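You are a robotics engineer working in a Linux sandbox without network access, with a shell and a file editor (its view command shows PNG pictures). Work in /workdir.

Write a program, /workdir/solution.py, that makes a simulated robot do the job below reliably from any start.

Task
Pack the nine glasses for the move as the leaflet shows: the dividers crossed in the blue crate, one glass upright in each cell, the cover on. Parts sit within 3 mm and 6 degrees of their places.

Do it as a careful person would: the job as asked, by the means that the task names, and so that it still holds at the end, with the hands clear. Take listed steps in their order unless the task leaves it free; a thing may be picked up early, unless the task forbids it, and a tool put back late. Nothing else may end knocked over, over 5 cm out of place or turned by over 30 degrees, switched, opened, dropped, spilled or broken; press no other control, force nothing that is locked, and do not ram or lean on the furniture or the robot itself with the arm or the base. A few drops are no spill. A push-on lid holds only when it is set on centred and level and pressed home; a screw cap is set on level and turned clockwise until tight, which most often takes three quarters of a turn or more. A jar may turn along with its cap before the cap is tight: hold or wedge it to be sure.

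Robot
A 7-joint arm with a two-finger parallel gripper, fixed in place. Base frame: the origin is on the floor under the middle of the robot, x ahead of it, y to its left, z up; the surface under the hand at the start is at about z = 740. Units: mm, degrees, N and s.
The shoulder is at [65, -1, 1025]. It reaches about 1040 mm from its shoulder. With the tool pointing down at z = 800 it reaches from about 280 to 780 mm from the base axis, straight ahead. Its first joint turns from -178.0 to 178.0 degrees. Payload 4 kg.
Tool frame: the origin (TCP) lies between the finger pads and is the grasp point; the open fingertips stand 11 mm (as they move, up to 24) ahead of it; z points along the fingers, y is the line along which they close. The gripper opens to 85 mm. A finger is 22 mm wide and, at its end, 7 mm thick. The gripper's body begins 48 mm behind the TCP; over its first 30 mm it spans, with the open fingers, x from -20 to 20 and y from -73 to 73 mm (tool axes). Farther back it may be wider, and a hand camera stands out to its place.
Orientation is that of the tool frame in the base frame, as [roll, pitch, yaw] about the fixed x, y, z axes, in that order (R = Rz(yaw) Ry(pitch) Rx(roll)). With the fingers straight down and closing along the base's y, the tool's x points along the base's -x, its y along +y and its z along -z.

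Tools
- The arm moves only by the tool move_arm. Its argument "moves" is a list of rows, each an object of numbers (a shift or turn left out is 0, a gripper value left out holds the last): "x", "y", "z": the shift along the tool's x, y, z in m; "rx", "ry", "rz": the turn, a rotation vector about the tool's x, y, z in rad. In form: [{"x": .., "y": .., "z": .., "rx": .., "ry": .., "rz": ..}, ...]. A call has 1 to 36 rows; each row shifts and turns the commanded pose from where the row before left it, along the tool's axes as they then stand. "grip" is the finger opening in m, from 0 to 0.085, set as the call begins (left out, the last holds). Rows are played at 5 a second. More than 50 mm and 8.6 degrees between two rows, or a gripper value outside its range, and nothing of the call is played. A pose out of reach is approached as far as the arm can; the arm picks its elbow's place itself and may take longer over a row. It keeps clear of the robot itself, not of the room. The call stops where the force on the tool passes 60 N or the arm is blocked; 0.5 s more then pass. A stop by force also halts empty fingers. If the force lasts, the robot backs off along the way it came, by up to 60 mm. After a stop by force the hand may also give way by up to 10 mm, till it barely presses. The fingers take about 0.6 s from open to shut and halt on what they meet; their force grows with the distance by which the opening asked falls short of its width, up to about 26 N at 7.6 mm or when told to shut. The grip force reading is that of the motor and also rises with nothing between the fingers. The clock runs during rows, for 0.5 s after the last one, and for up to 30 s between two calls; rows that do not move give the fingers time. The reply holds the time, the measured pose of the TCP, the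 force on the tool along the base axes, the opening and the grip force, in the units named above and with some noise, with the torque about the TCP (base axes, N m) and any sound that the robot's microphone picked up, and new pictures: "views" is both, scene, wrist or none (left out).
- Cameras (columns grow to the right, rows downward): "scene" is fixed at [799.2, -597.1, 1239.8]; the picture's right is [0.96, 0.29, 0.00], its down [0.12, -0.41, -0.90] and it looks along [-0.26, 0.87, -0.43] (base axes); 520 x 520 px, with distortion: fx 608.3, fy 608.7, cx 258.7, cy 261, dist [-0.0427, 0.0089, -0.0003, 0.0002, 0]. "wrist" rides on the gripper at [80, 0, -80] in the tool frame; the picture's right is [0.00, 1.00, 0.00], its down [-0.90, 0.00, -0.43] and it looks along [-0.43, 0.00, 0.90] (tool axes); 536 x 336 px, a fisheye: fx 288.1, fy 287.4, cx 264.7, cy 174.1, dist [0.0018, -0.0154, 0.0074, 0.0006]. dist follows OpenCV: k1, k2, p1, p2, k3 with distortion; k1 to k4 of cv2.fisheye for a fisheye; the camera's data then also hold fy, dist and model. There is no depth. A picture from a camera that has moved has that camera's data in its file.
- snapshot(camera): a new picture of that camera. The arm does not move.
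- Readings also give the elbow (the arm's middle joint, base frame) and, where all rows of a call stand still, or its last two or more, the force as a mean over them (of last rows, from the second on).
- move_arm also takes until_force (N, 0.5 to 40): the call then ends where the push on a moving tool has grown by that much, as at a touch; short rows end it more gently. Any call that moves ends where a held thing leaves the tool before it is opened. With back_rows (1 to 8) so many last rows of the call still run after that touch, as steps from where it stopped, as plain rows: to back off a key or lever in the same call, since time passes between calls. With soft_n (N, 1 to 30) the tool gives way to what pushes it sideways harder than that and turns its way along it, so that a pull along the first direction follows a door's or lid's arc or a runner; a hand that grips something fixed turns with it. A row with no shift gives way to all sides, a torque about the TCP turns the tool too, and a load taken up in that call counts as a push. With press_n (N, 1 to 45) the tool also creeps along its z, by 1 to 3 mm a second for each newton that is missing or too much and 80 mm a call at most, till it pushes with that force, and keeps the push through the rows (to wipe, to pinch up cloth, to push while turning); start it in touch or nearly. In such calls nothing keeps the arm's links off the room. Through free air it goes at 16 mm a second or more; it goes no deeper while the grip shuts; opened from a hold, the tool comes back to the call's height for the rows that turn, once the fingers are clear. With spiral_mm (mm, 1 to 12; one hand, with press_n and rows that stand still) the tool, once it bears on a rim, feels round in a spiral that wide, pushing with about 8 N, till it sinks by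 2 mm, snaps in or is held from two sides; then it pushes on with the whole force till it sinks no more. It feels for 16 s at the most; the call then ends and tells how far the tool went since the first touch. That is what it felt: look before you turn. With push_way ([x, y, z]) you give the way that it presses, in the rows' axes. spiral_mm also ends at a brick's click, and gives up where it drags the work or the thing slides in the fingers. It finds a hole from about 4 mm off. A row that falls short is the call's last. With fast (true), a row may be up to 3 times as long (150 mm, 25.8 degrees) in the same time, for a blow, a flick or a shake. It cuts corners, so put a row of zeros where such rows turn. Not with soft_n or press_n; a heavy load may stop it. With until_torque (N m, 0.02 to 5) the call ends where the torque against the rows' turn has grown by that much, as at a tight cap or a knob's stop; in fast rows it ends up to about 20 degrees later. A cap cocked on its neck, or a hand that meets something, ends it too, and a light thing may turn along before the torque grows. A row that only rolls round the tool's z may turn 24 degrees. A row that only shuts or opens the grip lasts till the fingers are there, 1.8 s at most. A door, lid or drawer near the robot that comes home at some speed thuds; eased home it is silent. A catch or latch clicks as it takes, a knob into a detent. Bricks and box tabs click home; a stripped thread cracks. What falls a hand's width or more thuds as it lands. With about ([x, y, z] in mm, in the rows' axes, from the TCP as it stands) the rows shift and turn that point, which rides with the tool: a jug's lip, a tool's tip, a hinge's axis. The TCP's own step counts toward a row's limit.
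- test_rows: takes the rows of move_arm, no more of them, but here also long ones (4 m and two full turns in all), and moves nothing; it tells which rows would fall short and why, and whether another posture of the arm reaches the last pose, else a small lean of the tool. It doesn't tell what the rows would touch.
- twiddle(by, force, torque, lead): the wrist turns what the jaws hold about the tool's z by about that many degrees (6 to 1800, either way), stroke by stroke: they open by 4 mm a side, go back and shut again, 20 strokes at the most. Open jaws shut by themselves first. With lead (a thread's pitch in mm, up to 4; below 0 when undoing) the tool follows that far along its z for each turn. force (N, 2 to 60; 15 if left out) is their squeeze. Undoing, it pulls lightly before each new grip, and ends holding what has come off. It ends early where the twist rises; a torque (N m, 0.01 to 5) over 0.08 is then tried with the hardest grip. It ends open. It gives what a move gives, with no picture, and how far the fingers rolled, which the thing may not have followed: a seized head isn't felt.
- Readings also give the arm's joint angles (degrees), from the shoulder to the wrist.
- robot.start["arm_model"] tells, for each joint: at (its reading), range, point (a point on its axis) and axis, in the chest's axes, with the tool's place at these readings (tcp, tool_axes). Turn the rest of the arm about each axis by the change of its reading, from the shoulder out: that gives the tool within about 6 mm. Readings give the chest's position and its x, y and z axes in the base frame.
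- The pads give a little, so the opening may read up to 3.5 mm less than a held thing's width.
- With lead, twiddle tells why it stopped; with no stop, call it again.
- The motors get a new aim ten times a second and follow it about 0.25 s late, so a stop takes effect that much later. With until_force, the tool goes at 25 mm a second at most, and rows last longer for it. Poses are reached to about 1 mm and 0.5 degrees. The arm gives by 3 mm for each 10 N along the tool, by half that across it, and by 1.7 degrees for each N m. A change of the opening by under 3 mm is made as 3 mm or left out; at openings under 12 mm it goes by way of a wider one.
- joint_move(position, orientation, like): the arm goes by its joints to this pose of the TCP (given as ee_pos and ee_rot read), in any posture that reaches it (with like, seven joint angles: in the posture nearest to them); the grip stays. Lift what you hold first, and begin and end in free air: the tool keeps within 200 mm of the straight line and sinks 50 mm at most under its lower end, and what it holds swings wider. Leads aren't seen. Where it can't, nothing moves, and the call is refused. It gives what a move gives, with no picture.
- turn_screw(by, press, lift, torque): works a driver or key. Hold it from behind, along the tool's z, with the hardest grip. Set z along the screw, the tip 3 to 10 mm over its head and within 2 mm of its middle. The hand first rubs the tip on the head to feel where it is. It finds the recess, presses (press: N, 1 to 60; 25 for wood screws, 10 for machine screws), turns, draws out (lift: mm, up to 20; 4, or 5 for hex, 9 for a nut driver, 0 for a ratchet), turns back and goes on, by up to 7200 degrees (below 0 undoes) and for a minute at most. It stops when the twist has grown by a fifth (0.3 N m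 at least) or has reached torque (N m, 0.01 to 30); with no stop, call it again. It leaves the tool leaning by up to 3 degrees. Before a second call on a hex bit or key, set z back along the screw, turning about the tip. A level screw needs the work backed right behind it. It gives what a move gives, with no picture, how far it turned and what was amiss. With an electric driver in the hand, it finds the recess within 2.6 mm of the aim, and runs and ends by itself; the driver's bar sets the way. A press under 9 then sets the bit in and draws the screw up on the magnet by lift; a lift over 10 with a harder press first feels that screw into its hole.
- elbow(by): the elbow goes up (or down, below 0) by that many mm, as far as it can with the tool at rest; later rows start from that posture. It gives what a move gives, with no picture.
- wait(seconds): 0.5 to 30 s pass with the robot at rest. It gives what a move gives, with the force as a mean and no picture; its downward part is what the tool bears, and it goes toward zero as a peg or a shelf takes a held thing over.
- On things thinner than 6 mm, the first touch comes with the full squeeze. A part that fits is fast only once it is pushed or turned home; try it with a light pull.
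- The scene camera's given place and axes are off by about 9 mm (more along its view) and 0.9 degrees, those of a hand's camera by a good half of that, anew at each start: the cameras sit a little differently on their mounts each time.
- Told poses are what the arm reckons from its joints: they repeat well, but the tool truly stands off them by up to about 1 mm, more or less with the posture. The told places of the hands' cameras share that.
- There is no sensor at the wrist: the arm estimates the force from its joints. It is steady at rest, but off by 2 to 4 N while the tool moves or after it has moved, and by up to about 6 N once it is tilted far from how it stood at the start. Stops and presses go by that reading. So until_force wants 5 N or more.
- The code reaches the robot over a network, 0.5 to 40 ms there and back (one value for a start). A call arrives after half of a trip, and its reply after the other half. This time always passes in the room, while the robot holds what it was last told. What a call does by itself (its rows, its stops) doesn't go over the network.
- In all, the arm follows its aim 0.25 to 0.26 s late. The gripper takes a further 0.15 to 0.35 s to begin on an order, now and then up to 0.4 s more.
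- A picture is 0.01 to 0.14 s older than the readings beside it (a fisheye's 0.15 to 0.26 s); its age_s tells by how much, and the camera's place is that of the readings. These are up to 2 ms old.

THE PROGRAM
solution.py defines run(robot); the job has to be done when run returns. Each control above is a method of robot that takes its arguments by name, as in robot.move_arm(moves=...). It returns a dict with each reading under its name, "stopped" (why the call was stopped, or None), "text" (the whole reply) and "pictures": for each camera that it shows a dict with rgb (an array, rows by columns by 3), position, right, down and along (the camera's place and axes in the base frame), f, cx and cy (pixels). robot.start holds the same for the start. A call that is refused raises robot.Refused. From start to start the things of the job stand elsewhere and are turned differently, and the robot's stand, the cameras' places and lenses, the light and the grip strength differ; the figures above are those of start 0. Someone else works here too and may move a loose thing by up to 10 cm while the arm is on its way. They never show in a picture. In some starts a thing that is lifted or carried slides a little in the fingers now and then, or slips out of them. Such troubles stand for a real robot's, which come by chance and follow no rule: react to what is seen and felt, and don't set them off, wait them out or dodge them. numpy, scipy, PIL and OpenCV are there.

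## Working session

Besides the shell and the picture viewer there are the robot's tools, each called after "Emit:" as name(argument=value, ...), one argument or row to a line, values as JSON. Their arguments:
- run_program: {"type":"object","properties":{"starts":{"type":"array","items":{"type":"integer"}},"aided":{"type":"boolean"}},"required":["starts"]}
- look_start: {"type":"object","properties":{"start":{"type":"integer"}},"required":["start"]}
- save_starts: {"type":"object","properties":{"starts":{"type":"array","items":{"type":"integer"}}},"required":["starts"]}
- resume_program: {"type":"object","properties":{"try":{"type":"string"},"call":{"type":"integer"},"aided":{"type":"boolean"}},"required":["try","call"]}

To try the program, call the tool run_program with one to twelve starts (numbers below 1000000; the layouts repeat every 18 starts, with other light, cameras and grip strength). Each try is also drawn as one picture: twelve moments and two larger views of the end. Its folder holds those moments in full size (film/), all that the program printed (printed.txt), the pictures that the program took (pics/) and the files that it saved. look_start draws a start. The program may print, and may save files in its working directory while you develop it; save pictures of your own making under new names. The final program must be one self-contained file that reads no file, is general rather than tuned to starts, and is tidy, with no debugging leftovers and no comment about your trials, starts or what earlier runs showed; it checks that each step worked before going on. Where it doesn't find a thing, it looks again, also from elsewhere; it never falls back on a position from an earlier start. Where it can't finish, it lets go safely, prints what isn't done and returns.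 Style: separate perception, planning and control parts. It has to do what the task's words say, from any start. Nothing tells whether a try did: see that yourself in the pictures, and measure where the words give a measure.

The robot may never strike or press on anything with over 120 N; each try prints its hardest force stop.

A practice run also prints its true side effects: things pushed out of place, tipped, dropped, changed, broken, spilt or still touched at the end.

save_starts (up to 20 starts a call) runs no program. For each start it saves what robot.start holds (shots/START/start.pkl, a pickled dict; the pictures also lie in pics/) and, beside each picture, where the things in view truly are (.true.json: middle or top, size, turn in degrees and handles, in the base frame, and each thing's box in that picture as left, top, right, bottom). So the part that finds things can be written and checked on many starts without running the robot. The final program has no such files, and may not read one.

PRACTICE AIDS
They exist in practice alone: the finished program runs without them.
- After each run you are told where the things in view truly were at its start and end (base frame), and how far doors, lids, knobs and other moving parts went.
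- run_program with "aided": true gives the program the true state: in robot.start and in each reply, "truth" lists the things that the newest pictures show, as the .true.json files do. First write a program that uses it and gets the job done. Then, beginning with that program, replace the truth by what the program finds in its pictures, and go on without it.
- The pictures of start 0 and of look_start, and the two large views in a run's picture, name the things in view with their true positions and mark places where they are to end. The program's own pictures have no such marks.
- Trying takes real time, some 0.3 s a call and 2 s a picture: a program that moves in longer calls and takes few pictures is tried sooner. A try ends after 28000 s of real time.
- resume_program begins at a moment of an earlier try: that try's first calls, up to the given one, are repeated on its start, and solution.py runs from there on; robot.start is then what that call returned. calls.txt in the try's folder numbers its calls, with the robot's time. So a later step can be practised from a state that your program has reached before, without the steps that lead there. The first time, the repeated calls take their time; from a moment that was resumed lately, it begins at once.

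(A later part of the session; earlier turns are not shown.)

Emit:
run_program(
  starts=[0,1,2,4],
  aided=true,
)

```text
start 0: the program ran to its end; ended at 645 s after 423 calls; force stops 0; side effects: none; picture: runs/007_start0/film.png
truly, at the start (base frame, mm): card divider middle [610.0, 175.0, 777.0], turned 45.0 degrees; card divider middle [632.0, 153.0, 777.0], turned 45.0 degrees; card divider middle [654.0, 131.0, 777.0], turned 45.0 degrees; card divider middle [676.0, 109.0, 777.0], turned 45.0 degrees; juice glass middle [135.0, 449.0, 791.0], turned 47.0 degrees; juice glass middle [238.0, 515.0, 791.0], turned -9.0 degrees; juice glass middle [310.0, 550.0, 791.0], turned -45.0 degrees; juice glass middle [224.0, 387.0, 791.0], turned -91.0 degrees; juice glass middle [298.0, 427.0, 791.0], turned 50.0 degrees; juice glass middle [369.0, 491.0, 791.0], turned -45.0 degrees; juice glass middle [288.0, 262.0, 791.0], turned 9.0 degrees; juice glass middle [369.0, 372.0, 791.0], turned -45.0 degrees; juice glass middle [403.0, 185.0, 791.0], turned 45.0 degrees; crate cover middle [793.0, 27.0, 794.0], turned -24.0 degrees
truly, at the end (base frame, mm): crate cover middle [510.0, 276.0, 828.0], turned 45.0 degrees; glass crate middle [509.0, 275.0, 779.0], turned -45.0 degrees; black work board middle [534.0, 251.0, 754.0], turned -45.0 degrees; leaflet middle [777.0, 483.0, 873.0], turned -41.0 degrees
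divider 1: the divider does not sit in its place
divider 1: the divider does not sit in its place
divider 1: the divider does not sit in its place
divider 4: the divider does not sit in its place
glass 7: the glass has moved
The crate is packed.
time 645.2 j7 133.2 pics 109

start 1: the program ran to its end; ended at 979 s after 646 calls; force stops 0; side effects: none; picture: runs/007_start1/film.png
truly, at the start (base frame, mm): card divider middle [716.0, 139.0, 777.0], turned 45.0 degrees; card divider middle [738.0, 118.0, 777.0], turned 45.0 degrees; card divider middle [760.0, 96.0, 777.0], turned 45.0 degrees; card divider middle [782.0, 74.0, 777.0], turned 45.0 degrees; juice glass middle [363.0, 541.0, 791.0], turned -128.0 degrees; juice glass middle [321.0, 478.0, 791.0], turned -119.0 degrees; juice glass middle [419.0, 599.0, 791.0], turned 59.0 degrees; juice glass middle [356.0, 337.0, 791.0], turned -45.0 degrees; juice glass middle [419.0, 379.0, 791.0], turned 140.0 degrees; juice glass middle [475.0, 455.0, 791.0], turned -45.0 degrees; juice glass middle [172.0, 464.0, 764.0], turned -131.0 degrees; juice glass middle [400.0, 276.0, 791.0], turned -9.0 degrees; juice glass middle [534.0, 396.0, 791.0], turned -45.0 degrees; crate cover middle [870.0, -63.0, 794.0], turned 161.0 degrees; glass crate middle [615.0, 241.0, 779.0], turned -45.0 degrees
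truly, at the end (base frame, mm): card divider middle [595.0, 220.0, 782.0], turned -45.0 degrees; card divider middle [738.0, 118.0, 777.0], turned 45.0 degrees; card divider middle [638.0, 220.0, 782.0], turned 45.0 degrees; juice glass middle [530.0, 242.0, 796.0], turned 173.0 degrees; juice glass middle [657.0, 200.0, 796.0], turned -178.0 degrees; juice glass middle [572.0, 198.0, 796.0], turned -4.0 degrees; juice glass middle [615.0, 241.0, 796.0], turned -90.0 degrees; juice glass middle [700.0, 241.0, 796.0], turned 95.0 degrees; juice glass middle [572.0, 283.0, 796.0], turned -90.0 degrees; juice glass middle [438.0, 434.0, 776.0], turned 47.0 degrees; juice glass middle [657.0, 283.0, 796.0], turned -75.0 degrees; juice glass middle [615.0, 325.0, 796.0], turned -82.0 degrees; crate cover middle [870.0, -63.0, 794.0], turned 161.0 degrees; glass crate middle [616.0, 241.0, 779.0], turned -45.0 degrees; black work board middle [640.0, 216.0, 754.0], turned -45.0 degrees; leaflet middle [858.0, 457.0, 873.0], turned -44.0 degrees
divider 1: the divider is not between the fingers
divider 1: the divider is not between the fingers
divider 1: the divider is not between the fingers
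divider 1: the divider is not between the fingers
divider 2: the divider is not between the fingers
glass 9: the glass is not between the fingers
glass 9: the glass is not between the fingers
glass 9: the glass is not between the fingers
glass 9: the glass is not between the fingers
glass 9: the glass is not between the fingers
glass 9: the glass is not between the fingers
glass 9: the glass is not between the fingers
glass 9: the glass is not between the fingers
Not done: glass 9, the cover
time 979.2 j7 130.5 pics 169

start 2: the program ran to its end; ended at 449 s after 295 calls; force stops 0; side effects: none; picture: runs/007_start2/film.png
truly, at the start (base frame, mm): card divider middle [610.0, 104.0, 777.0], turned 45.0 degrees; card divider middle [632.0, 82.0, 777.0], turned 45.0 degrees; card divider middle [654.0, 60.0, 777.0], turned 45.0 degrees; card divider middle [676.0, 38.0, 777.0], turned 45.0 degrees; juice glass middle [191.0, 361.0, 791.0], turned -45.0 degrees; juice glass middle [243.0, 405.0, 791.0], turned -32.0 degrees; juice glass middle [254.0, 613.0, 764.0], turned -137.0 degrees; juice glass middle [248.0, 288.0, 791.0], turned 132.0 degrees; juice glass middle [310.0, 361.0, 791.0], turned -45.0 degrees; juice glass middle [369.0, 420.0, 791.0], turned -45.0 degrees; juice glass middle [217.0, 574.0, 764.0], turned 37.0 degrees; juice glass middle [122.0, 491.0, 764.0], turned 40.0 degrees; juice glass middle [428.0, 361.0, 791.0], turned -45.0 degrees; crate cover middle [718.0, -117.0, 794.0], turned -147.0 degrees; glass crate middle [509.0, 205.0, 779.0], turned -45.0 degrees; black work board middle [534.0, 180.0, 754.0], turned -45.0 degrees
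truly, at the end (base frame, mm): card divider middle [530.0, 227.0, 782.0], turned -45.0 degrees; card divider middle [488.0, 185.0, 782.0], turned -45.0 degrees; card divider middle [531.0, 185.0, 782.0], turned 45.0 degrees; card divider middle [676.0, 38.0, 777.0], turned 45.0 degrees; juice glass middle [191.0, 361.0, 791.0], turned -45.0 degrees; juice glass middle [243.0, 405.0, 791.0], turned -32.0 degrees; juice glass middle [254.0, 613.0, 764.0], turned -137.0 degrees; juice glass middle [248.0, 288.0, 791.0], turned 132.0 degrees; juice glass middle [310.0, 361.0, 791.0], turned -45.0 degrees; juice glass middle [369.0, 420.0, 791.0], turned -45.0 degrees; juice glass middle [217.0, 574.0, 764.0], turned 37.0 degrees; juice glass middle [122.0, 491.0, 764.0], turned 40.0 degrees; juice glass middle [428.0, 361.0, 791.0], turned -45.0 degrees; crate cover middle [718.0, -117.0, 794.0], turned -147.0 degrees; glass crate middle [509.0, 205.0, 779.0], turned -45.0 degrees; black work board middle [534.0, 180.0, 754.0], turned -45.0 degrees
divider 3: the part slipped out of the fingers
divider 3: the divider does not sit in its place
divider 3: the divider's slots point the wrong way
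divider 3: the part does not go all the way down
divider 3: the divider's slots point the wrong way
divider 3: the divider's slots point the wrong way
divider 3: the part does not go all the way down
divider 4: no such divider is in sight
divider 4: the divider's slots point the wrong way
divider 4: the divider's slots point the wrong way
divider 4: the divider's slots point the wrong way
divider 4: the divider's slots point the wrong way
divider 4: the divider's slots point the wrong way
divider 4: the divider's slots point the wrong way
divider 4: the divider's slots point the wrong way
Not done: divider 4, glass 1, glass 2, glass 3, glass 4, glass 5, glass 6, glass 7, glass 8, glass 9, the cover
time 449.4 j7 121.8 pics 100

start 4: the program ran to its end; ended at 861 s after 539 calls; force stops 0; side effects: none; picture: runs/007_start4/film.png
truly, at the start (base frame, mm): card divider middle [539.0, 175.0, 777.0], turned 45.0 degrees; card divider middle [561.0, 153.0, 777.0], turned 45.0 degrees; card divider middle [583.0, 131.0, 777.0], turned 45.0 degrees; card divider middle [605.0, 109.0, 777.0], turned 45.0 degrees; juice glass middle [95.0, 480.0, 791.0], turned -55.0 degrees; juice glass middle [216.0, 513.0, 791.0], turned -31.0 degrees; juice glass middle [181.0, 678.0, 764.0], turned 41.0 degrees; juice glass middle [180.0, 372.0, 791.0], turned -45.0 degrees; juice glass middle [239.0, 431.0, 791.0], turned -45.0 degrees; juice glass middle [298.0, 491.0, 791.0], turned -45.0 degrees; juice glass middle [230.0, 287.0, 791.0], turned -102.0 degrees; juice glass middle [274.0, 220.0, 791.0], turned -133.0 degrees; juice glass middle [358.0, 431.0, 791.0], turned -45.0 degrees; crate cover middle [745.0, 20.0, 794.0], turned 54.0 degrees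; glass crate middle [438.0, 276.0, 779.0], turned -45.0 degrees; black work board middle [463.0, 251.0, 754.0], turned -45.0 degrees
truly, at the end (base frame, mm): card divider middle [459.0, 298.0, 782.0], turned -45.0 degrees; card divider middle [417.0, 255.0, 782.0], turned -45.0 degrees; card divider middle [459.0, 256.0, 782.0], turned 45.0 degrees; card divider middle [416.0, 297.0, 782.0], turned 45.0 degrees; juice glass middle [397.0, 235.0, 796.0], turned -137.0 degrees; juice glass middle [353.0, 277.0, 796.0], turned -105.0 degrees; juice glass middle [258.0, 472.0, 776.0], turned -135.0 degrees; juice glass middle [479.0, 234.0, 796.0], turned -120.0 degrees; juice glass middle [394.0, 319.0, 796.0], turned -113.0 degrees; juice glass middle [438.0, 277.0, 796.0], turned -113.0 degrees; juice glass middle [522.0, 277.0, 796.0], turned -163.0 degrees; juice glass middle [438.0, 361.0, 796.0], turned -179.0 degrees; juice glass middle [482.0, 318.0, 796.0], turned -98.0 degrees; crate cover middle [745.0, 20.0, 794.0], turned 54.0 degrees; glass crate middle [438.0, 276.0, 779.0], turned -45.0 degrees; black work board middle [463.0, 251.0, 754.0], turned -45.0 degrees
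glass 9: the glass is not between the fingers
glass 9: the glass is not between the fingers
glass 9: the glass is not between the fingers
glass 9: the glass is not between the fingers
glass 9: the glass is not between the fingers
glass 9: the glass is not between the fingers
glass 9: the glass is not between the fingers
glass 9: the glass is not between the fingers
Not done: glass 9, the cover
time 861.4 j7 176.5 pics 139
```

```bash
cd /workdir; cat runs/007_start0/out.txt | cut -c1-210
```

```text
    #0 call 1 locate_crate/search_crate
    #1 call 3 locate_crate/search_crate/look/go
    #2 call 5 locate_crate/look/go
    #3 call 7 locate_crate/look/go
    #4 call 9 locate_crate/look/go
    #5 call 11 locate_crate/look/go
    #6 call 13 locate_crate/look/go
    #7 call 15 locate_crate/look/go
    #8 call 17 locate_crate/look_down/look/go
    #9 call 19 locate_crate/look_down/look/go
    #10 call 21 locate_crate/look_down/look/go
    #11 call 23 locate_crate/look_down/look/go
    #12 call 25 locate_crate/look_down/look/go
    #13 call 27 locate_crate/look_down/look/go
    #14 call 29 locate_crate/look_down/look/go
    #15 call 31 locate_crate/look_down/look/go
    #16 call 33 locate_crate/look_down/look/go
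    crate [510.3 275.4 805. ] -45.03 mount [-5.4 10.  -5.8 -0.5 -0.   0.4] cover [376.5  24.5   4.9] dividers [(205, False), (234, False), (174, True), (142, True)]
    glasses 9 [(-281, -123, 'up'), (-335, 53, 'up'), (-257, -42, 'up'), (-252, 53, 'up'), (-167, -31, 'up'), (-11, -139, 'up'), (-362, -22, 'up'), (-387, -142, 'up'), (-148, -166, 'up')]
    #17 call 35 set_divider/go
      fit 0.86 [the divider has moved] in crate [143.2   0.5 -27.4] up [0. 0.] - truth [ 1.8 -0.5  0.6] tilt 0
    call 40 t=74.8 set_divider/take p=[620.5, 183.2, 793.8] F=[0.9, -0.2, 0.9] op=17.5 stop=None 
    #18 call 43 set_divider
      fit 0.78 [the divider is not bet] in crate [143.6   0.6 -27.4] up [0. 0.] - truth [1.2 0.2 0.6] tilt 0
    #19 call 46 set_divider/align
      fit 0.94 [the part does not sit ] in crate [ 1.2 30.2 34.6] up [-0.   0.1] - truth [ 1.7 -0.2  0.5] tilt 0
    call 48 t=87.5 set_divider/lower p=[539.8, 287.6, 798.4] F=[2.1, 1.2, 1.0] op=4.0 stop=stopped in row 14: the force on the tool changed by as much  
    #20 call 53 set_divider
divider 1: the divider does not sit in its place
    #21 call 55 set_divider/check_crate/look_down/look/go
    #22 call 57 set_divider/look_down/look/go
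    #23 call 59 set_divider/look_down/look/go
    #24 call 61 set_divider/look_down/look/go
    #25 call 63 set_divider/go
      fit 0.96 [the divider has moved] in crate [  0.7  28.8 -27.4] up [0. 0.] - truth [ 1.4 -1.7 -4.4] tilt 0
    call 65 t=113.9 set_divider/take p=[539.7, 286.9, 793.8] F=[-0.6, -0.3, 0.6] op=18.0 stop=None 
    #26 call 68 set_divider
      fit 0.82 [the divider is not bet] in crate [ -0.5  29.4 -27.4] up [0. 0.] - truth [ 0.9 -0.5 -4.4] tilt 0
    #27 call 71 set_divider/align
      fit 0.92 [the part does not sit ] in crate [ 1.1 30.  34.4] up [0. 0.] - truth [ 0.8 -0.8 -4.6] tilt 0
    call 76 t=127.0 set_divider/lower p=[539.6, 286.3, 793.7] F=[-0.1, 1.5, 2.8] op=4.0 stop=None 
    #28 call 80 set_divider
divider 1: the divider does not sit in its place
    #29 call 82 set_divider/check_crate/look_down/look/go
    #30 call 84 set_divider/look_down/look/go
    #31 call 86 set_divider/look_down/look/go
    #32 call 88 set_divider/look_down/look/go
    #33 call 90 set_divider/go
      fit 0.96 [the divider has moved] in crate [  0.2  28.5 -27.4] up [0. 0.] - truth [ 1.6 -1.1 -4.4] tilt 0
    call 95 t=155.6 set_divider/take p=[539.0, 286.2, 795.0] F=[-0.5, 0.4, 0.4] op=17.5 stop=None 
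    #34 call 98 set_divider
      fit 0.82 [the divider is not bet] in crate [ -2.4  28.5 -27.4] up [0. 0.] - truth [-0.3  0.8 -4.4] tilt 0
    #35 call 101 set_divider/align
      fit 0.90 [the part does not sit ] in crate [ 3.8 30.3 35.1] up [ 0. -0.] - truth [ 1.7 -0.5 -3.9] tilt 0
    #36 call 106 set_divider/align
      fit 0.91 [the part does not sit ] in crate [ 0.7 29.9 34.9] up [0. 0.] - truth [ 0.9 -0.9 -4.2] tilt 0
    call 111 t=173.3 set_divider/lower p=[538.7, 286.7, 795.1] F=[0.7, -0.5, 3.3] op=4.0 stop=None 
    #37 call 115 set_divider
divider 1: the divider does not sit in its place
    #38 call 117 set_divider/check_crate/look_down/look/go
    #39 call 119 set_divider/look_down/look/go
    #40 call 121 set_divider/look_down/look/go
    #41 call 123 set_divider/look_down/look/go
    #42 call 125 set_divider/go
      fit 0.97 [the divider has moved] in crate [  0.9  28.9 -27.4] up [0. 0.] - truth [ 1.8 -1.4 -4.4] tilt 0
    call 127 t=199.7 set_divider/take p=[539.4, 285.9, 793.9] F=[0.0, 1.8, 1.0] op=17.5 stop=None 
    #43 call 130 set_divider
      fit 0.64 [the divider is not bet] in crate [  0.7  29.2 -27.4] up [0. 0.] - truth [ 2.  -1.1 -4.4] tilt 0
    #44 call 133 set_divider/align
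      fit 0.85 [the part does not sit ] in crate [ 0.9 31.  35.2] up [0.2 0.1] - truth [ 1.1 -1.4 -4.8] tilt 0
    call 138 t=212.9 set_divider/lower p=[539.7, 286.1, 794.7] F=[2.7, 2.6, 2.3] op=4.0 stop=None 
    #45 call 142 set_divider
    #46 call 144 set_divider/go
      fit 0.85 [the divider has moved] in crate [173.6   2.  -27.4] up [0. 0.] - truth [ 1.6 -0.1  0.6] tilt 0
    call 146 t=225.4 set_divider/take p=[642.2, 162.1, 794.6] F=[0.7, 0.6, 1.1] op=18.0 stop=None 
    #47 call 149 set_divider
      fit 0.80 [the divider is not bet] in crate [173.9   1.8 -27.4] up [0. 0.] - truth [ 1.6 -0.4  0.6] tilt 0
    #48 call 152 set_divider/align
      fit 0.93 [the part does not sit ] in crate [  1.3 -29.8  34.7] up [ 0.1 -0.2] - truth [ 1.3 -0.5  0.7] tilt 0
    call 154 t=237.9 set_divider/lower p=[497.2, 244.5, 799.2] F=[-1.3, 0.3, 1.5] op=4.0 stop=stopped in row 14: the force on the tool changed by as much  
    #49 call 159 set_divider
    #50 call 161 set_divider/go
      fit 0.89 [the divider has moved] in crate [204.6   3.7 -27.4] up [0. 0.] - truth [ 1.4 -0.3  0.6] tilt 180
    call 164 t=252.8 set_divider/take p=[664.5, 139.2, 794.7] F=[0.2, 0.5, -0.1] op=18.0 stop=None 
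    #51 call 167 set_divider
      fit 0.85 [the divider is not bet] in crate [205.4   4.1 -27.4] up [0. 0.] - truth [ 1.2 -0.6  0.6] tilt 180
    #52 call 170 set_divider/align
      fit 0.92 [the part does not sit ] in crate [30.5  0.8 35.3] up [ 0.  -0.1] - truth [ 1.8 -0.3  0.2] tilt 180
    call 175 t=267.1 set_divider/lower p=[539.2, 263.3, 799.6] F=[0.5, 0.1, 0.7] op=4.0 stop=stopped in row 14: the force on the tool changed by as much  
    #53 call 180 set_divider
    #54 call 182 set_divider/go
      fit 0.87 [the divider has moved] in crate [235.4   0.8 -27.4] up [0. 0.] - truth [ 0.4 -0.5  0.6] tilt 180
    call 184 t=282.8 set_divider/take p=[667.5, 100.0, 794.6] F=[0.9, 1.2, 1.4] op=18.0 stop=None 
    #55 call 187 set_divider
      fit 0.72 [the divider is not bet] in crate [235.2   1.  -27.4] up [0. 0.] - truth [ 0.4 -0.2  0.6] tilt 180
    #56 call 190 set_divider/align
      fit 0.92 [the part does not sit ] in crate [-29.    0.5  34.7] up [0.2 0.3] - truth [ 1.4 -0.2  0.6] tilt 180
    call 195 t=301.3 set_divider/lower p=[496.8, 304.0, 799.4] F=[0.7, 0.5, 1.3] op=4.0 stop=stopped in row 14: the force on the tool changed by as much  
    #57 call 200 set_divider
divider 4: the divider does not sit in its place
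    #58 call 202 set_divider/check_crate/look_down/look/go
    #59 call 204 pack_glass/advance_glass/insert_glass/close_in/go
      fit 0.90 [the glass has moved] in crate [ -10.7 -136.9  -13.6] up [0. 0.] - truth [2.  0.5 0.3] tilt 0
    call 206 t=316.0 pack_glass/advance_glass/insert_glass/take p=[405.4, 184.9, 827.3] F=[0.8, 0.3, 1.3] op=66.0 stop=None 
    #60 call 209 pack_glass/advance_glass/insert_glass/hold_glass
      fit 0.60 [the glass is not betwe] in crate [  -9.8 -136.7  -13.6] up [0. 0.] - truth [ 2.8 -0.   0.3] tilt 1
    #61 call 212 pack_glass/advance_glass/insert_glass/align
      fit 0.51 [the part does not sit ] in crate [-58.   60.4  81.9] up [-0.1  0.1] - truth [ 2.6 -0.8 -0.2] tilt 1
    call 217 t=332.3 pack_glass/advance_glass/insert_glass/lower p=[509.6, 359.7, 832.3] F=[1.0, 1.5, 1.4] op=47.5 stop=stopped in row 21: the force on the tool changed by as much  
    #62 call 222 pack_glass/advance_glass/insert_glass
      fit 0.97 [the glass does not sta] in crate [-59.   59.8  -8.6] up [0. 0.] - truth [ 2.5 -0.3  0.3] tilt 0
    #63 call 224 pack_glass/advance_glass/insert_glass/close_in/go
      fit 0.87 [the glass has moved] in crate [-167.4  -29.2  -13.6] up [0. 0.] - truth [1.9 0.6 0.3] tilt 0
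    call 226 t=344.8 pack_glass/advance_glass/insert_glass/take p=[370.8, 372.5, 828.3] F=[0.0, 0.7, 2.1] op=66.5 stop=None 
    #64 call 229 pack_glass/advance_glass/insert_glass/hold_glass
      fit 0.59 [the glass is not betwe] in crate [-167.3  -29.1  -13.6] up [0. 0.] - truth [2.1 0.6 0.3] tilt 0
    #65 call 232 pack_glass/advance_glass/insert_glass/align
      fit 0.60 [the part does not sit ] in crate [ 0.6 60.9 82.4] up [0.1 0.3] - truth [ 2.2 -0.6  0.4] tilt 1
    call 237 t=361.4 pack_glass/advance_glass/insert_glass/lower p=[551.1, 316.8, 833.5] F=[1.1, 1.5, 0.4] op=49.2 stop=stopped in row 21: the force on the tool changed by as much  
    #66 call 242 pack_glass/advance_glass/insert_glass
      fit 0.92 [the glass does not sta] in crate [-0.4 59.5 -8.6] up [0. 0.] - truth [ 1.4 -0.9  0.3] tilt 0
    #67 call 244 pack_glass/advance_glass/insert_glass/close_in/go
      fit 0.88 [the glass has moved] in crate [-147.  -164.2  -13.6] up [0. 0.] - truth [1.5 1.  0.3] tilt 0
    call 246 t=374.0 pack_glass/advance_glass/insert_glass/take p=[289.0, 263.4, 827.4] F=[0.9, 0.7, 1.1] op=66.5 stop=None 
    #68 call 249 pack_glass/advance_glass/insert_glass/hold_glass
      fit 0.51 [the glass is not betwe] in crate [-146.9 -163.8  -13.6] up [0. 0.] - truth [1.8 1.2 0.3] tilt 0
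    #69 call 252 pack_glass/advance_glass/insert_glass/align
      fit 0.60 [the part does not sit ] in crate [59.6 60.4 81.6] up [-0.2 -0.2] - truth [ 2.1 -0.   0.5] tilt 0
    call 257 t=390.9 pack_glass/advance_glass/insert_glass/lower p=[594.6, 275.5, 832.8] F=[1.6, 1.9, 2.3] op=48.0 stop=stopped in row 21: the force on the tool changed by as much  
    #70 call 262 pack_glass/advance_glass/insert_glass
      fit 0.87 [the glass does not sta] in crate [59.1 60.2 -8.6] up [0. 0.] - truth [ 2.2 -1.   0.3] tilt 0
    #71 call 264 pack_glass/advance_glass/insert_glass/close_in/go
      fit 0.86 [the glass has moved] in crate [-252.    54.9  -13.6] up [0. 0.] - truth [1.9 0.6 0.3] tilt 0
    call 267 t=405.4 pack_glass/advance_glass/insert_glass/take p=[370.7, 491.1, 827.1] F=[0.9, -0.2, 1.1] op=66.5 stop=None 
    #72 call 270 pack_glass/advance_glass/insert_glass/hold_glass
      fit 0.51 [the glass is not betwe] in crate [-251.9   55.5  -13.6] up [0. 0.] - truth [2.3 1.  0.3] tilt 0
    #73 call 273 pack_glass/advance_glass/insert_glass/align
      fit 0.61 [the part does not sit ] in crate [-58.4   0.8  82.3] up [-0.1 -0.2] - truth [ 2.2 -0.3  0.2] tilt 0
    call 278 t=422.2 pack_glass/advance_glass/insert_glass/lower p=[467.5, 316.7, 832.9] F=[0.4, 0.6, 2.7] op=47.5 stop=stopped in row 21: the force on the tool changed by as much  
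    #74 call 283 pack_glass/advance_glass/insert_glass
      fit 0.97 [the glass does not sta] in crate [-58.9  -0.5  -8.6] up [0. 0.] - truth [ 1.5 -0.7  0.3] tilt 0
    #75 call 285 pack_glass/advance_glass/insert_glass/close_in/go
      fit 0.85 [the glass has moved] in crate [-256.2  -40.   -13.6] up [0. 0.] - truth [2.1 0.9 0.3] tilt 0
    call 287 t=435.5 pack_glass/advance_glass/insert_glass/take p=[300.3, 427.7, 827.1] F=[1.5, -0.1, 0.9] op=66.5 stop=None 
    #76 call 290 pack_glass/advance_glass/insert_glass/hold_glass
      fit 0.51 [the glass is not betwe] in crate [-255.8  -39.5  -13.6] up [0. 0.] - truth [1.7 1.  0.3] tilt 0
    #77 call 293 pack_glass/advance_glass/insert_glass/align
      fit 0.62 [the part does not sit ] in crate [ 1.1  0.8 81.7] up [-0.5  0.1] - truth [ 1.9 -0.4  0.7] tilt 1
    call 296 t=450.2 pack_glass/advance_glass/insert_glass/lower p=[509.5, 274.4, 832.4] F=[0.9, -0.3, 0.2] op=48.8 stop=stopped in row 21: the force on the tool changed by as much  
    #78 call 301 pack_glass/advance_glass/insert_glass
      fit 0.88 [the glass does not sta] in crate [-0.1 -1.1 -8.6] up [0. 0.] - truth [ 1.7 -0.   0.3] tilt 0
    #79 call 303 pack_glass/advance_glass/insert_glass/close_in/go
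      fit 0.86 [the glass has moved] in crate [-280.5 -120.8  -13.6] up [0. 0.] - truth [1.9 0.9 0.3] tilt 0
    call 305 t=463.6 pack_glass/advance_glass/insert_glass/take p=[226.2, 387.8, 827.4] F=[0.2, 0.8, 0.6] op=66.0 stop=None 
    #80 call 308 pack_glass/advance_glass/insert_glass/hold_glass
      fit 0.66 [the glass is not betwe] in crate [-279.9 -120.   -13.6] up [0. 0.] - truth [1.9 1.  0.3] tilt 0
    #81 call 311 pack_glass/advance_glass/insert_glass/align
      fit 0.63 [the part does not sit ] in crate [59.5  1.5 82.6] up [ 0.1 -0. ] - truth [ 2.1 -0.7 -0.4] tilt 0
    call 316 t=481.0 pack_glass/advance_glass/insert_glass/lower p=[552.4, 232.7, 832.9] F=[0.4, 0.9, 0.1] op=48.8 stop=stopped in row 21: the force on the tool changed by as much  
    #82 call 321 pack_glass/advance_glass/insert_glass
      fit 0.89 [the glass does not sta] in crate [59.3  0.7 -8.6] up [0. 0.] - truth [ 2.1 -1.1  0.3] tilt 0
    #83 call 323 pack_glass/advance_glass/insert_glass/close_in/go
      fit 0.00 [the glass has moved] in crate [-335.8   54.2  -13.6] up [0. 0.] - truth [72.9 35.4  0.3] tilt 0
glass 7: the glass has moved
    #84 call 326 pack_glass/check_crate/look_down/look/go
    #85 call 328 pack_glass/look_down/look/go
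    #86 call 330 pack_glass/look_down/look/go
    #87 call 332 pack_glass/look_down/look/go
    #88 call 334 pack_glass/look_down/look/go
    #89 call 336 pack_glass/look_down/look/go
    #90 call 338 pack_glass/look_down/look/go
    #91 call 340 pack_glass/look_down/look/go
    crate [510.3 274.8 805. ] -45.07 mount [-5.4 10.  -5.8 -0.5 -0.   0.4] cover [375.8  25.2   4.9] dividers []
    glasses 3 [(-259, 7, 'up'), (-362, -21, 'up'), (-388, -142, 'up')]
    #92 call 342 pack_glass/advance_glass/insert_glass/close_in/go
      fit 0.88 [the glass has moved] in crate [-258.9    7.7  -13.6] up [0. 0.] - truth [1.8 0.5 0.3] tilt 0
    call 346 t=530.4 pack_glass/advance_glass/insert_glass/take p=[333.6, 463.0, 826.9] F=[1.3, 1.9, 0.8] op=66.0 stop=None 
    #93 call 349 pack_glass/advance_glass/insert_glass/hold_glass
      fit 0.57 [the glass is not betwe] in crate [-257.9    8.2  -13.6] up [0. 0.] - truth [1.9 1.1 0.3] tilt 0
    #94 call 352 pack_glass/advance_glass/insert_glass/align
      fit 0.56 [the part does not sit ] in crate [-57.7 -57.1  82.9] up [ 0.  -0.2] - truth [ 2.  -1.1  0.9] tilt 0
    call 357 t=547.4 pack_glass/advance_glass/insert_glass/lower p=[425.0, 274.8, 832.3] F=[1.3, 1.0, 0.9] op=48.8 stop=stopped in row 21: the force on the tool changed by as much  
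    #95 call 362 pack_glass/advance_glass/insert_glass
      fit 0.96 [the glass does not sta] in crate [-59.6 -59.2  -8.6] up [0. 0.] - truth [ 2.  -0.7  0.3] tilt 0
    #96 call 364 pack_glass/advance_glass/insert_glass/close_in/go
      fit 0.85 [the glass has moved] in crate [-361.3  -20.   -13.6] up [0. 0.] - truth [1.7 1.5 0.3] tilt 0
    call 366 t=560.7 pack_glass/advance_glass/insert_glass/take p=[239.6, 516.6, 827.6] F=[0.8, 1.3, 0.3] op=66.0 stop=None 
    #97 call 369 pack_glass/advance_glass/insert_glass/hold_glass
      fit 0.52 [the glass is not betwe] in crate [-361.2  -19.5  -13.6] up [0. 0.] - truth [2.1 1.8 0.3] tilt 0
    #98 call 372 pack_glass/advance_glass/insert_glass/align
      fit 0.60 [the part does not sit ] in crate [  0.8 -57.2  82.3] up [ 0.1 -0.2] - truth [ 2.6 -0.3  0.3] tilt 0
    call 377 t=578.0 pack_glass/advance_glass/insert_glass/lower p=[466.7, 233.6, 832.5] F=[-0.5, 1.1, 1.7] op=48.0 stop=stopped in row 21: the force on the tool changed by as much  
    #99 call 382 pack_glass/advance_glass/insert_glass
      fit 0.88 [the glass does not sta] in crate [ -1.1 -58.9  -8.6] up [0. 0.] - truth [ 1.9 -0.4  0.3] tilt 0
    #100 call 384 pack_glass/advance_glass/insert_glass/close_in/go
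      fit 0.84 [the glass has moved] in crate [-388.  -139.7  -13.6] up [0. 0.] - truth [1.3 1.3 0.3] tilt 0
    call 387 t=592.9 pack_glass/advance_glass/insert_glass/take p=[136.3, 450.6, 828.3] F=[0.8, 1.2, 0.8] op=66.5 stop=None 
    #101 call 390 pack_glass/advance_glass/insert_glass/hold_glass
      fit 0.62 [the glass is not betwe] in crate [-387.9 -139.1  -13.6] up [0. 0.] - truth [1.8 1.6 0.3] tilt 0
    #102 call 393 pack_glass/advance_glass/insert_glass/align
      fit 0.63 [the part does not sit ] in crate [ 60.4 -57.7  83.5] up [0.1 0. ] - truth [ 2.  -0.7  0.5] tilt 0
    call 398 t=610.4 pack_glass/advance_glass/insert_glass/lower p=[509.5, 191.5, 833.3] F=[0.8, -0.6, 0.3] op=49.2 stop=stopped in row 21: the force on the tool changed by as much  
    #103 call 403 pack_glass/advance_glass/insert_glass
      fit 0.91 [the glass does not sta] in crate [ 58.6 -59.   -8.6] up [0. 0.] - truth [ 1.5 -0.8  0.3] tilt 0
    #104 call 405 put_cover/check_crate/look_down/look/go
    #105 call 407 put_cover/go
      fit 0.95 [the cover has moved] in crate [376.9  25.8   4.2] up [-0.1  0.3] - truth [ 1.3 -0.9 15.1] tilt 0
    call 409 t=626.1 put_cover/take p=[794.4, 26.9, 838.3] F=[2.7, 1.7, 0.8] op=62.5 stop=None 
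    #106 call 412 put_cover
      fit 0.99 [the cover is not betwe] in crate [376.8  26.3   3.9] up [-0.2  0.2] - truth [ 1.5 -0.5 14.8] tilt 0
    #107 call 415 put_cover/align
      fit 1.00 [the part does not sit ] in crate [ 1.1 -0.7 99.3] up [ 0.1 -0.2] - truth [ 1.2 -0.5 14.3] tilt 0
    call 417 t=638.0 put_cover/lower p=[509.4, 276.8, 873.1] F=[1.5, 1.6, -1.1] op=37.2 stop=stopped in row 15: the force on the tool changed by as much  
    #108 call 423 put_cover/cover_seated/look_down/look/go
The crate is packed.
time 645.2 j7 133.2 pics 109
```

View /workdir/runs/007_start0/film.png

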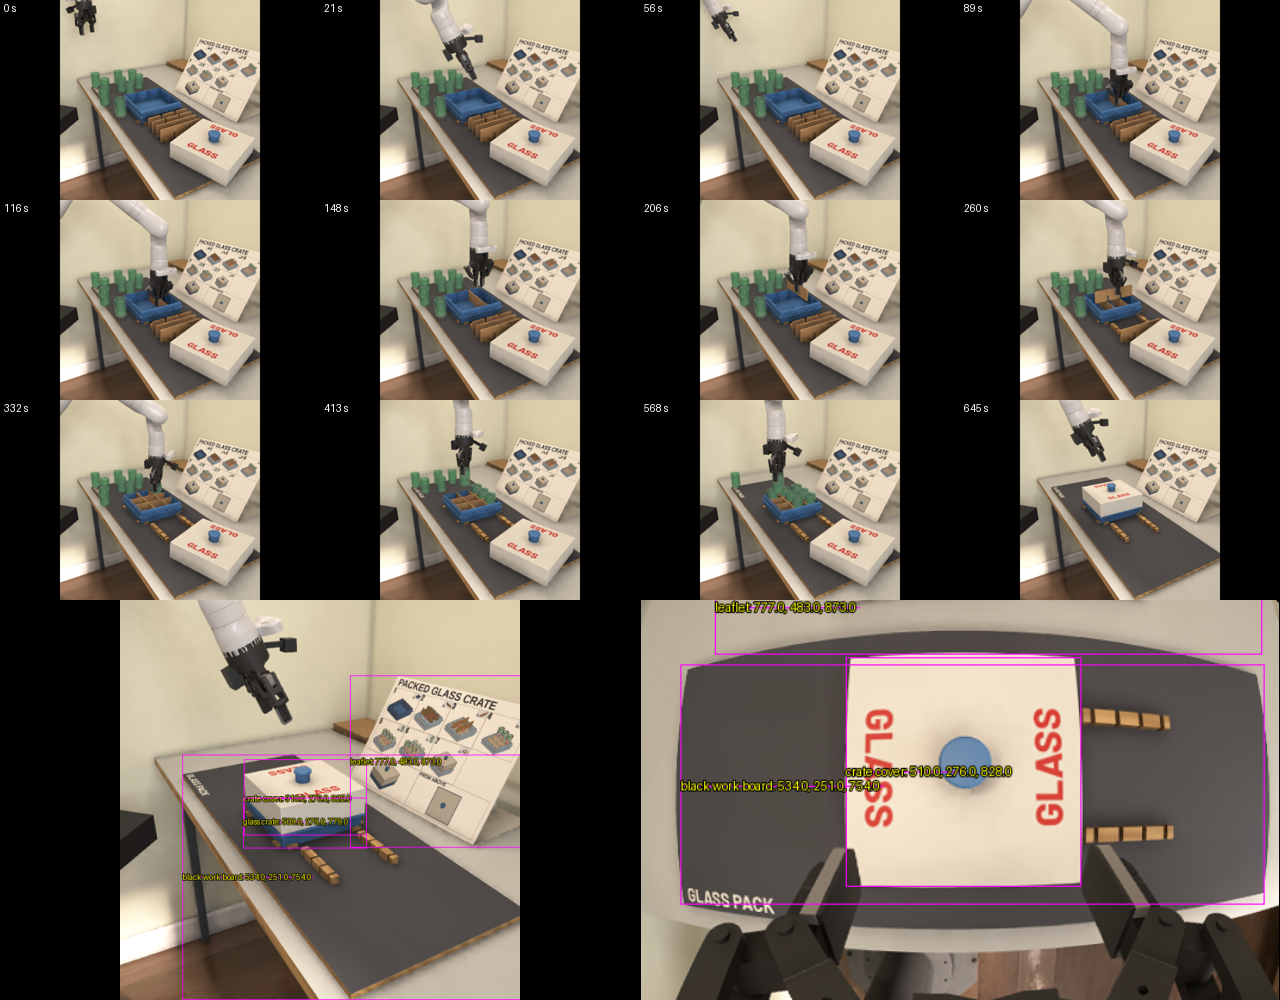

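```bash
cd /workdir; grep -v "look_down\|locate_crate" runs/007_start1/out.txt | cut -c1-200 | head -70; echo ...; grep -n "bring_over" runs/007_start1/out.txt | head -1; grep -v "look_down\|locate_crate" runs/007_start1/out.txt | cut -c1-200 | grep -A32 -m1 bring_over
```

```text
    crate [615.2 241.4 804.5] -44.93 mount [ 3.9  1.4  3.8 -0.5  0.6 -0.6] cover [394.8 -35.2   4.1] dividers [(204, False), (173, True), (235, False), (143, True)]
    glasses 9 [(-237, -41, 'up'), (-251, -115, 'up'), (-251, 53, 'up'), (-392, 115, 'up'), (-391, 34, 'up'), (-177, -127, 'up'), (-167, 53, 'up'), (-376, -40, 'up'), (-472, -155, 139)]
    #17 call 35 set_divider/go
      fit 0.89 [the divider has moved] in crate [143.1  -0.1 -27.4] up [0. 0.] - truth [0.4 1.4 0.1] tilt 0
    call 37 t=71.3 set_divider/take p=[723.9, 147.6, 793.4] F=[-1.1, 0.9, 0.2] op=18.0 stop=None 
    #18 call 40 set_divider
      fit 0.48 [the divider is not bet] in crate [143.1  -0.2 -27.4] up [0. 0.] - truth [0.4 1.2 0.1] tilt 0
divider 1: the divider is not between the fingers
    call 43 t=79.9 let_go p=[723.9, 146.9, 793.7] F=[-3.3, 1.0, 6.9] op=4.1 stop=None 
    #23 call 57 set_divider/go
      fit 0.89 [the divider has moved] in crate [143.2  -0.3 -27.4] up [0. 0.] - truth [0.5 1.  0.1] tilt 0
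    call 59 t=101.4 set_divider/take p=[723.3, 147.8, 795.1] F=[-0.9, 0.9, -2.3] op=18.3 stop=None 
    #24 call 62 set_divider
      fit 0.46 [the divider is not bet] in crate [142.5  -0.4 -27.4] up [0. 0.] - truth [-0.   1.4  0.1] tilt 0
divider 1: the divider is not between the fingers
    call 63 t=104.6 let_go p=[723.9, 147.0, 879.3] F=[-1.7, -0.4, -0.2] op=0.0 stop=stopped in row 5: the held thing left the tool; the commande 
    call 65 t=109.0 let_go p=[724.6, 146.3, 826.6] F=[-0.6, 0.2, 0.2] op=0.0 stop=stopped in row 14: the force on the tool changed by as much  
    #29 call 79 set_divider/go
      fit 0.87 [the divider has moved] in crate [143.3  -1.2 -27.4] up [0. 0.] - truth [-0.   1.3  0.1] tilt 0
    call 81 t=129.7 set_divider/take p=[722.8, 146.7, 793.5] F=[-2.0, -0.3, -1.1] op=18.3 stop=None 
    #30 call 84 set_divider
      fit 0.40 [the divider is not bet] in crate [142.9  -1.  -27.4] up [0. 0.] - truth [0.9 0.6 0.1] tilt 0
divider 1: the divider is not between the fingers
    call 87 t=138.1 let_go p=[723.1, 146.3, 793.6] F=[-1.9, -0.8, 3.2] op=4.1 stop=None 
    #35 call 101 set_divider/go
      fit 0.89 [the divider has moved] in crate [142.9  -2.1 -27.4] up [0. 0.] - truth [0.3 1.1 0.1] tilt 0
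    call 103 t=159.4 set_divider/take p=[722.3, 146.0, 793.8] F=[-1.5, 0.8, 0.3] op=18.0 stop=None 
    #36 call 106 set_divider
      fit 0.40 [the divider is not bet] in crate [142.7  -2.2 -27.4] up [0. 0.] - truth [0.2 1.1 0.1] tilt 0
divider 1: the divider is not between the fingers
    call 109 t=167.8 let_go p=[723.0, 146.3, 793.9] F=[-3.5, 1.2, 5.3] op=4.1 stop=None 
    #41 call 123 set_divider/go
      fit 0.89 [the divider has moved] in crate [143.4  -1.1 -27.4] up [0. 0.] - truth [-0.2  1.3  0.1] tilt 0
    call 126 t=189.8 set_divider/take p=[722.1, 146.7, 793.4] F=[-2.0, -0.1, -1.5] op=18.3 stop=None 
    #42 call 129 set_divider
      fit 0.55 [the divider is not bet] in crate [142.7  -1.1 -27.4] up [0. 0.] - truth [-0.6  1.8  0.1] tilt 0
    #43 call 132 set_divider/align
      fit 0.93 [the part does not sit ] in crate [-0.5 30.1 34.9] up [-0.2  0.1] - truth [ 0.2  1.  -0.5] tilt 0
    call 137 t=205.4 set_divider/lower p=[643.8, 254.3, 798.2] F=[-3.0, 0.4, -0.4] op=4.1 stop=stopped in row 14: the force on the tool changed by as much  
    #44 call 142 set_divider
    #45 call 144 set_divider/go
      fit 0.91 [the divider has moved] in crate [173.7   0.2 -27.4] up [0. 0.] - truth [0.4 0.9 0.1] tilt 0
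    call 149 t=221.9 set_divider/take p=[745.9, 126.5, 793.4] F=[-1.2, 1.1, 1.9] op=18.0 stop=None 
    #46 call 152 set_divider
      fit 0.43 [the divider is not bet] in crate [174.   -0.4 -27.4] up [0. 0.] - truth [0.2 1.2 0.1] tilt 0
divider 2: the divider is not between the fingers
    call 155 t=230.4 let_go p=[746.3, 126.7, 793.5] F=[-4.2, 0.5, 4.3] op=4.1 stop=None 
    #51 call 169 set_divider/go
      fit 0.93 [the divider has moved] in crate [  0.4  30.4 -27.4] up [0. 0.] - truth [ 1.   0.5 -4.9] tilt 0
    call 171 t=254.7 set_divider/take p=[645.9, 253.8, 793.1] F=[-3.6, -0.3, -2.1] op=17.7 stop=None 
    #52 call 174 set_divider
      fit 0.89 [the divider is not bet] in crate [ -0.3  30.7 -27.4] up [0. 0.] - truth [-0.3  1.2 -4.9] tilt 0
    #53 call 177 set_divider/align
      fit 0.90 [the part does not sit ] in crate [  0.5 -29.6  35.4] up [-0.  -0.3] - truth [ 1.   0.5 -5. ] tilt 0
    call 182 t=267.9 set_divider/lower p=[603.4, 211.5, 792.9] F=[-3.7, -0.9, 1.0] op=4.1 stop=None 
    #54 call 186 set_divider
    #55 call 188 set_divider/go
      fit 0.97 [the divider has moved] in crate [205.1  -1.  -27.4] up [0. 0.] - truth [0.3 0.5 0.1] tilt 180
    call 190 t=280.4 set_divider/take p=[765.4, 102.3, 793.2] F=[-0.7, 0.7, -0.4] op=18.0 stop=None 
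    #56 call 193 set_divider
      fit 0.76 [the divider is not bet] in crate [204.5  -1.3 -27.4] up [0. 0.] - truth [-0.3  0.8  0.1] tilt 180
    #57 call 196 set_divider/align
      fit 0.98 [the part does not sit ] in crate [28.  -0.  34.6] up [0. 0.] - truth [0.7 0.8 0.1] tilt 180
    call 198 t=291.2 set_divider/lower p=[643.3, 226.3, 798.2] F=[-1.1, 2.1, 1.0] op=4.1 stop=stopped in row 14: the force on the tool changed by as much  
    #58 call 203 set_divider
    #59 call 205 set_divider/go
      fit 0.85 [the divider has moved] in crate [235.5  -1.3 -27.4] up [0. 0.] - truth [0.1 0.7 0.1] tilt 180
    call 207 t=303.4 set_divider/take p=[786.8, 78.5, 805.4] F=[-2.4, 0.8, -2.1] op=18.0 stop=None 
    #60 call 210 set_divider
      fit 0.88 [the divider is not bet] in crate [236.2  -1.4 -27.4] up [0. 0.] - truth [0.5 1.2 0.1] tilt 180
...
194:    #96 call 392 pack_glass/advance_glass/bring_over/close_in/go
    #96 call 392 pack_glass/advance_glass/bring_over/close_in/go
      fit 0.94 [the glass has moved] in crate [-472.4 -154.1  -40.8] up [57.3  0. ] - truth [-0.4  0.9 -0.3] tilt 89
    call 397 t=578.4 pack_glass/advance_glass/bring_over/take p=[171.7, 464.0, 773.1] F=[-2.4, 2.2, -1.7] op=62.3 stop=None 
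    call 402 t=591.4 pack_glass/advance_glass/bring_over/lower p=[430.9, 425.2, 785.1] F=[-1.1, 1.3, -0.8] op=48.4 stop=stopped in row 7: the force on the tool changed by as much a 
    #97 call 409 pack_glass/advance_glass/stand_up/close_in/go
      fit 0.90 [the glass has moved] in crate [-259.5    2.9  -28.8] up [57.3  0. ] - truth [ 1.3  0.5 -0.2] tilt 89
    call 411 t=604.4 pack_glass/advance_glass/stand_up/take p=[439.1, 420.3, 780.1] F=[-0.6, -1.1, -1.8] op=66.4 stop=None 
    #98 call 414 pack_glass/advance_glass/stand_up/hold_glass
      fit 0.00 [the glass is not betwe] in crate [-258.6    3.2  -28.8] up [57.3  0. ] - truth [ 2.2 -1.  -0.2] tilt 89
glass 9: the glass is not between the fingers
    call 417 t=612.8 let_go p=[439.0, 421.9, 780.5] F=[-1.8, -0.7, -1.8] op=48.1 stop=stopped in row 11: the force on the tool changed by as much  
    crate [615.7 242.1 804.5] -44.71 mount [ 3.9  1.4  3.8 -0.5  0.6 -0.6] cover None dividers [(174, True)]
    glasses 1 [(-260, 3, -44)]
    #107 call 440 pack_glass/advance_glass/stand_up/close_in/go
      fit 0.89 [the glass has moved] in crate [-259.8    3.7  -28.8] up [57.3  0. ] - truth [ 0.6 -0.5 -0.2] tilt 89
    call 445 t=659.4 pack_glass/advance_glass/stand_up/take p=[439.2, 422.0, 778.9] F=[-2.0, 0.3, -0.8] op=66.4 stop=None 
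    #108 call 448 pack_glass/advance_glass/stand_up/hold_glass
      fit 0.00 [the glass is not betwe] in crate [-259.2    4.1  -28.8] up [57.3  0. ] - truth [ 1.3 -0.6 -0.2] tilt 89
glass 9: the glass is not between the fingers
    call 451 t=667.1 let_go p=[439.5, 422.3, 778.9] F=[-2.2, -0.4, 4.8] op=48.4 stop=None 
    crate [615.7 241.8 804.5] -44.75 mount [ 3.9  1.4  3.8 -0.5  0.6 -0.6] cover None dividers [(173, True)]
    glasses 1 [(-261, 5, -44)]
    #117 call 473 pack_glass/advance_glass/stand_up/close_in/go
      fit 0.89 [the glass has moved] in crate [-260.8    5.   -28.8] up [57.3  0. ] - truth [ 1.1 -0.1 -0.2] tilt 89
    call 476 t=710.4 pack_glass/advance_glass/stand_up/take p=[439.4, 423.4, 779.3] F=[-2.7, 0.2, -1.7] op=66.4 stop=None 
    #118 call 479 pack_glass/advance_glass/stand_up/hold_glass
      fit 0.00 [the glass is not betwe] in crate [-260.1    5.6  -28.8] up [57.3  0. ] - truth [ 2.  -0.2 -0.2] tilt 89
glass 9: the glass is not between the fingers
    call 482 t=718.0 let_go p=[440.5, 424.3, 779.6] F=[-2.4, -1.1, 2.2] op=48.1 stop=None 
    crate [615.4 241.6 804.5] -44.7 mount [ 3.9  1.4  3.8 -0.5  0.6 -0.6] cover None dividers [(174, True)]
    glasses 1 [(-261, 7, -43)]
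    #127 call 504 pack_glass/advance_glass/stand_up/close_in/go
      fit 0.88 [the glass has moved] in crate [-260.6    7.5  -28.8] up [57.3  0. ] - truth [ 0.5  0.3 -0.2] tilt 89
```

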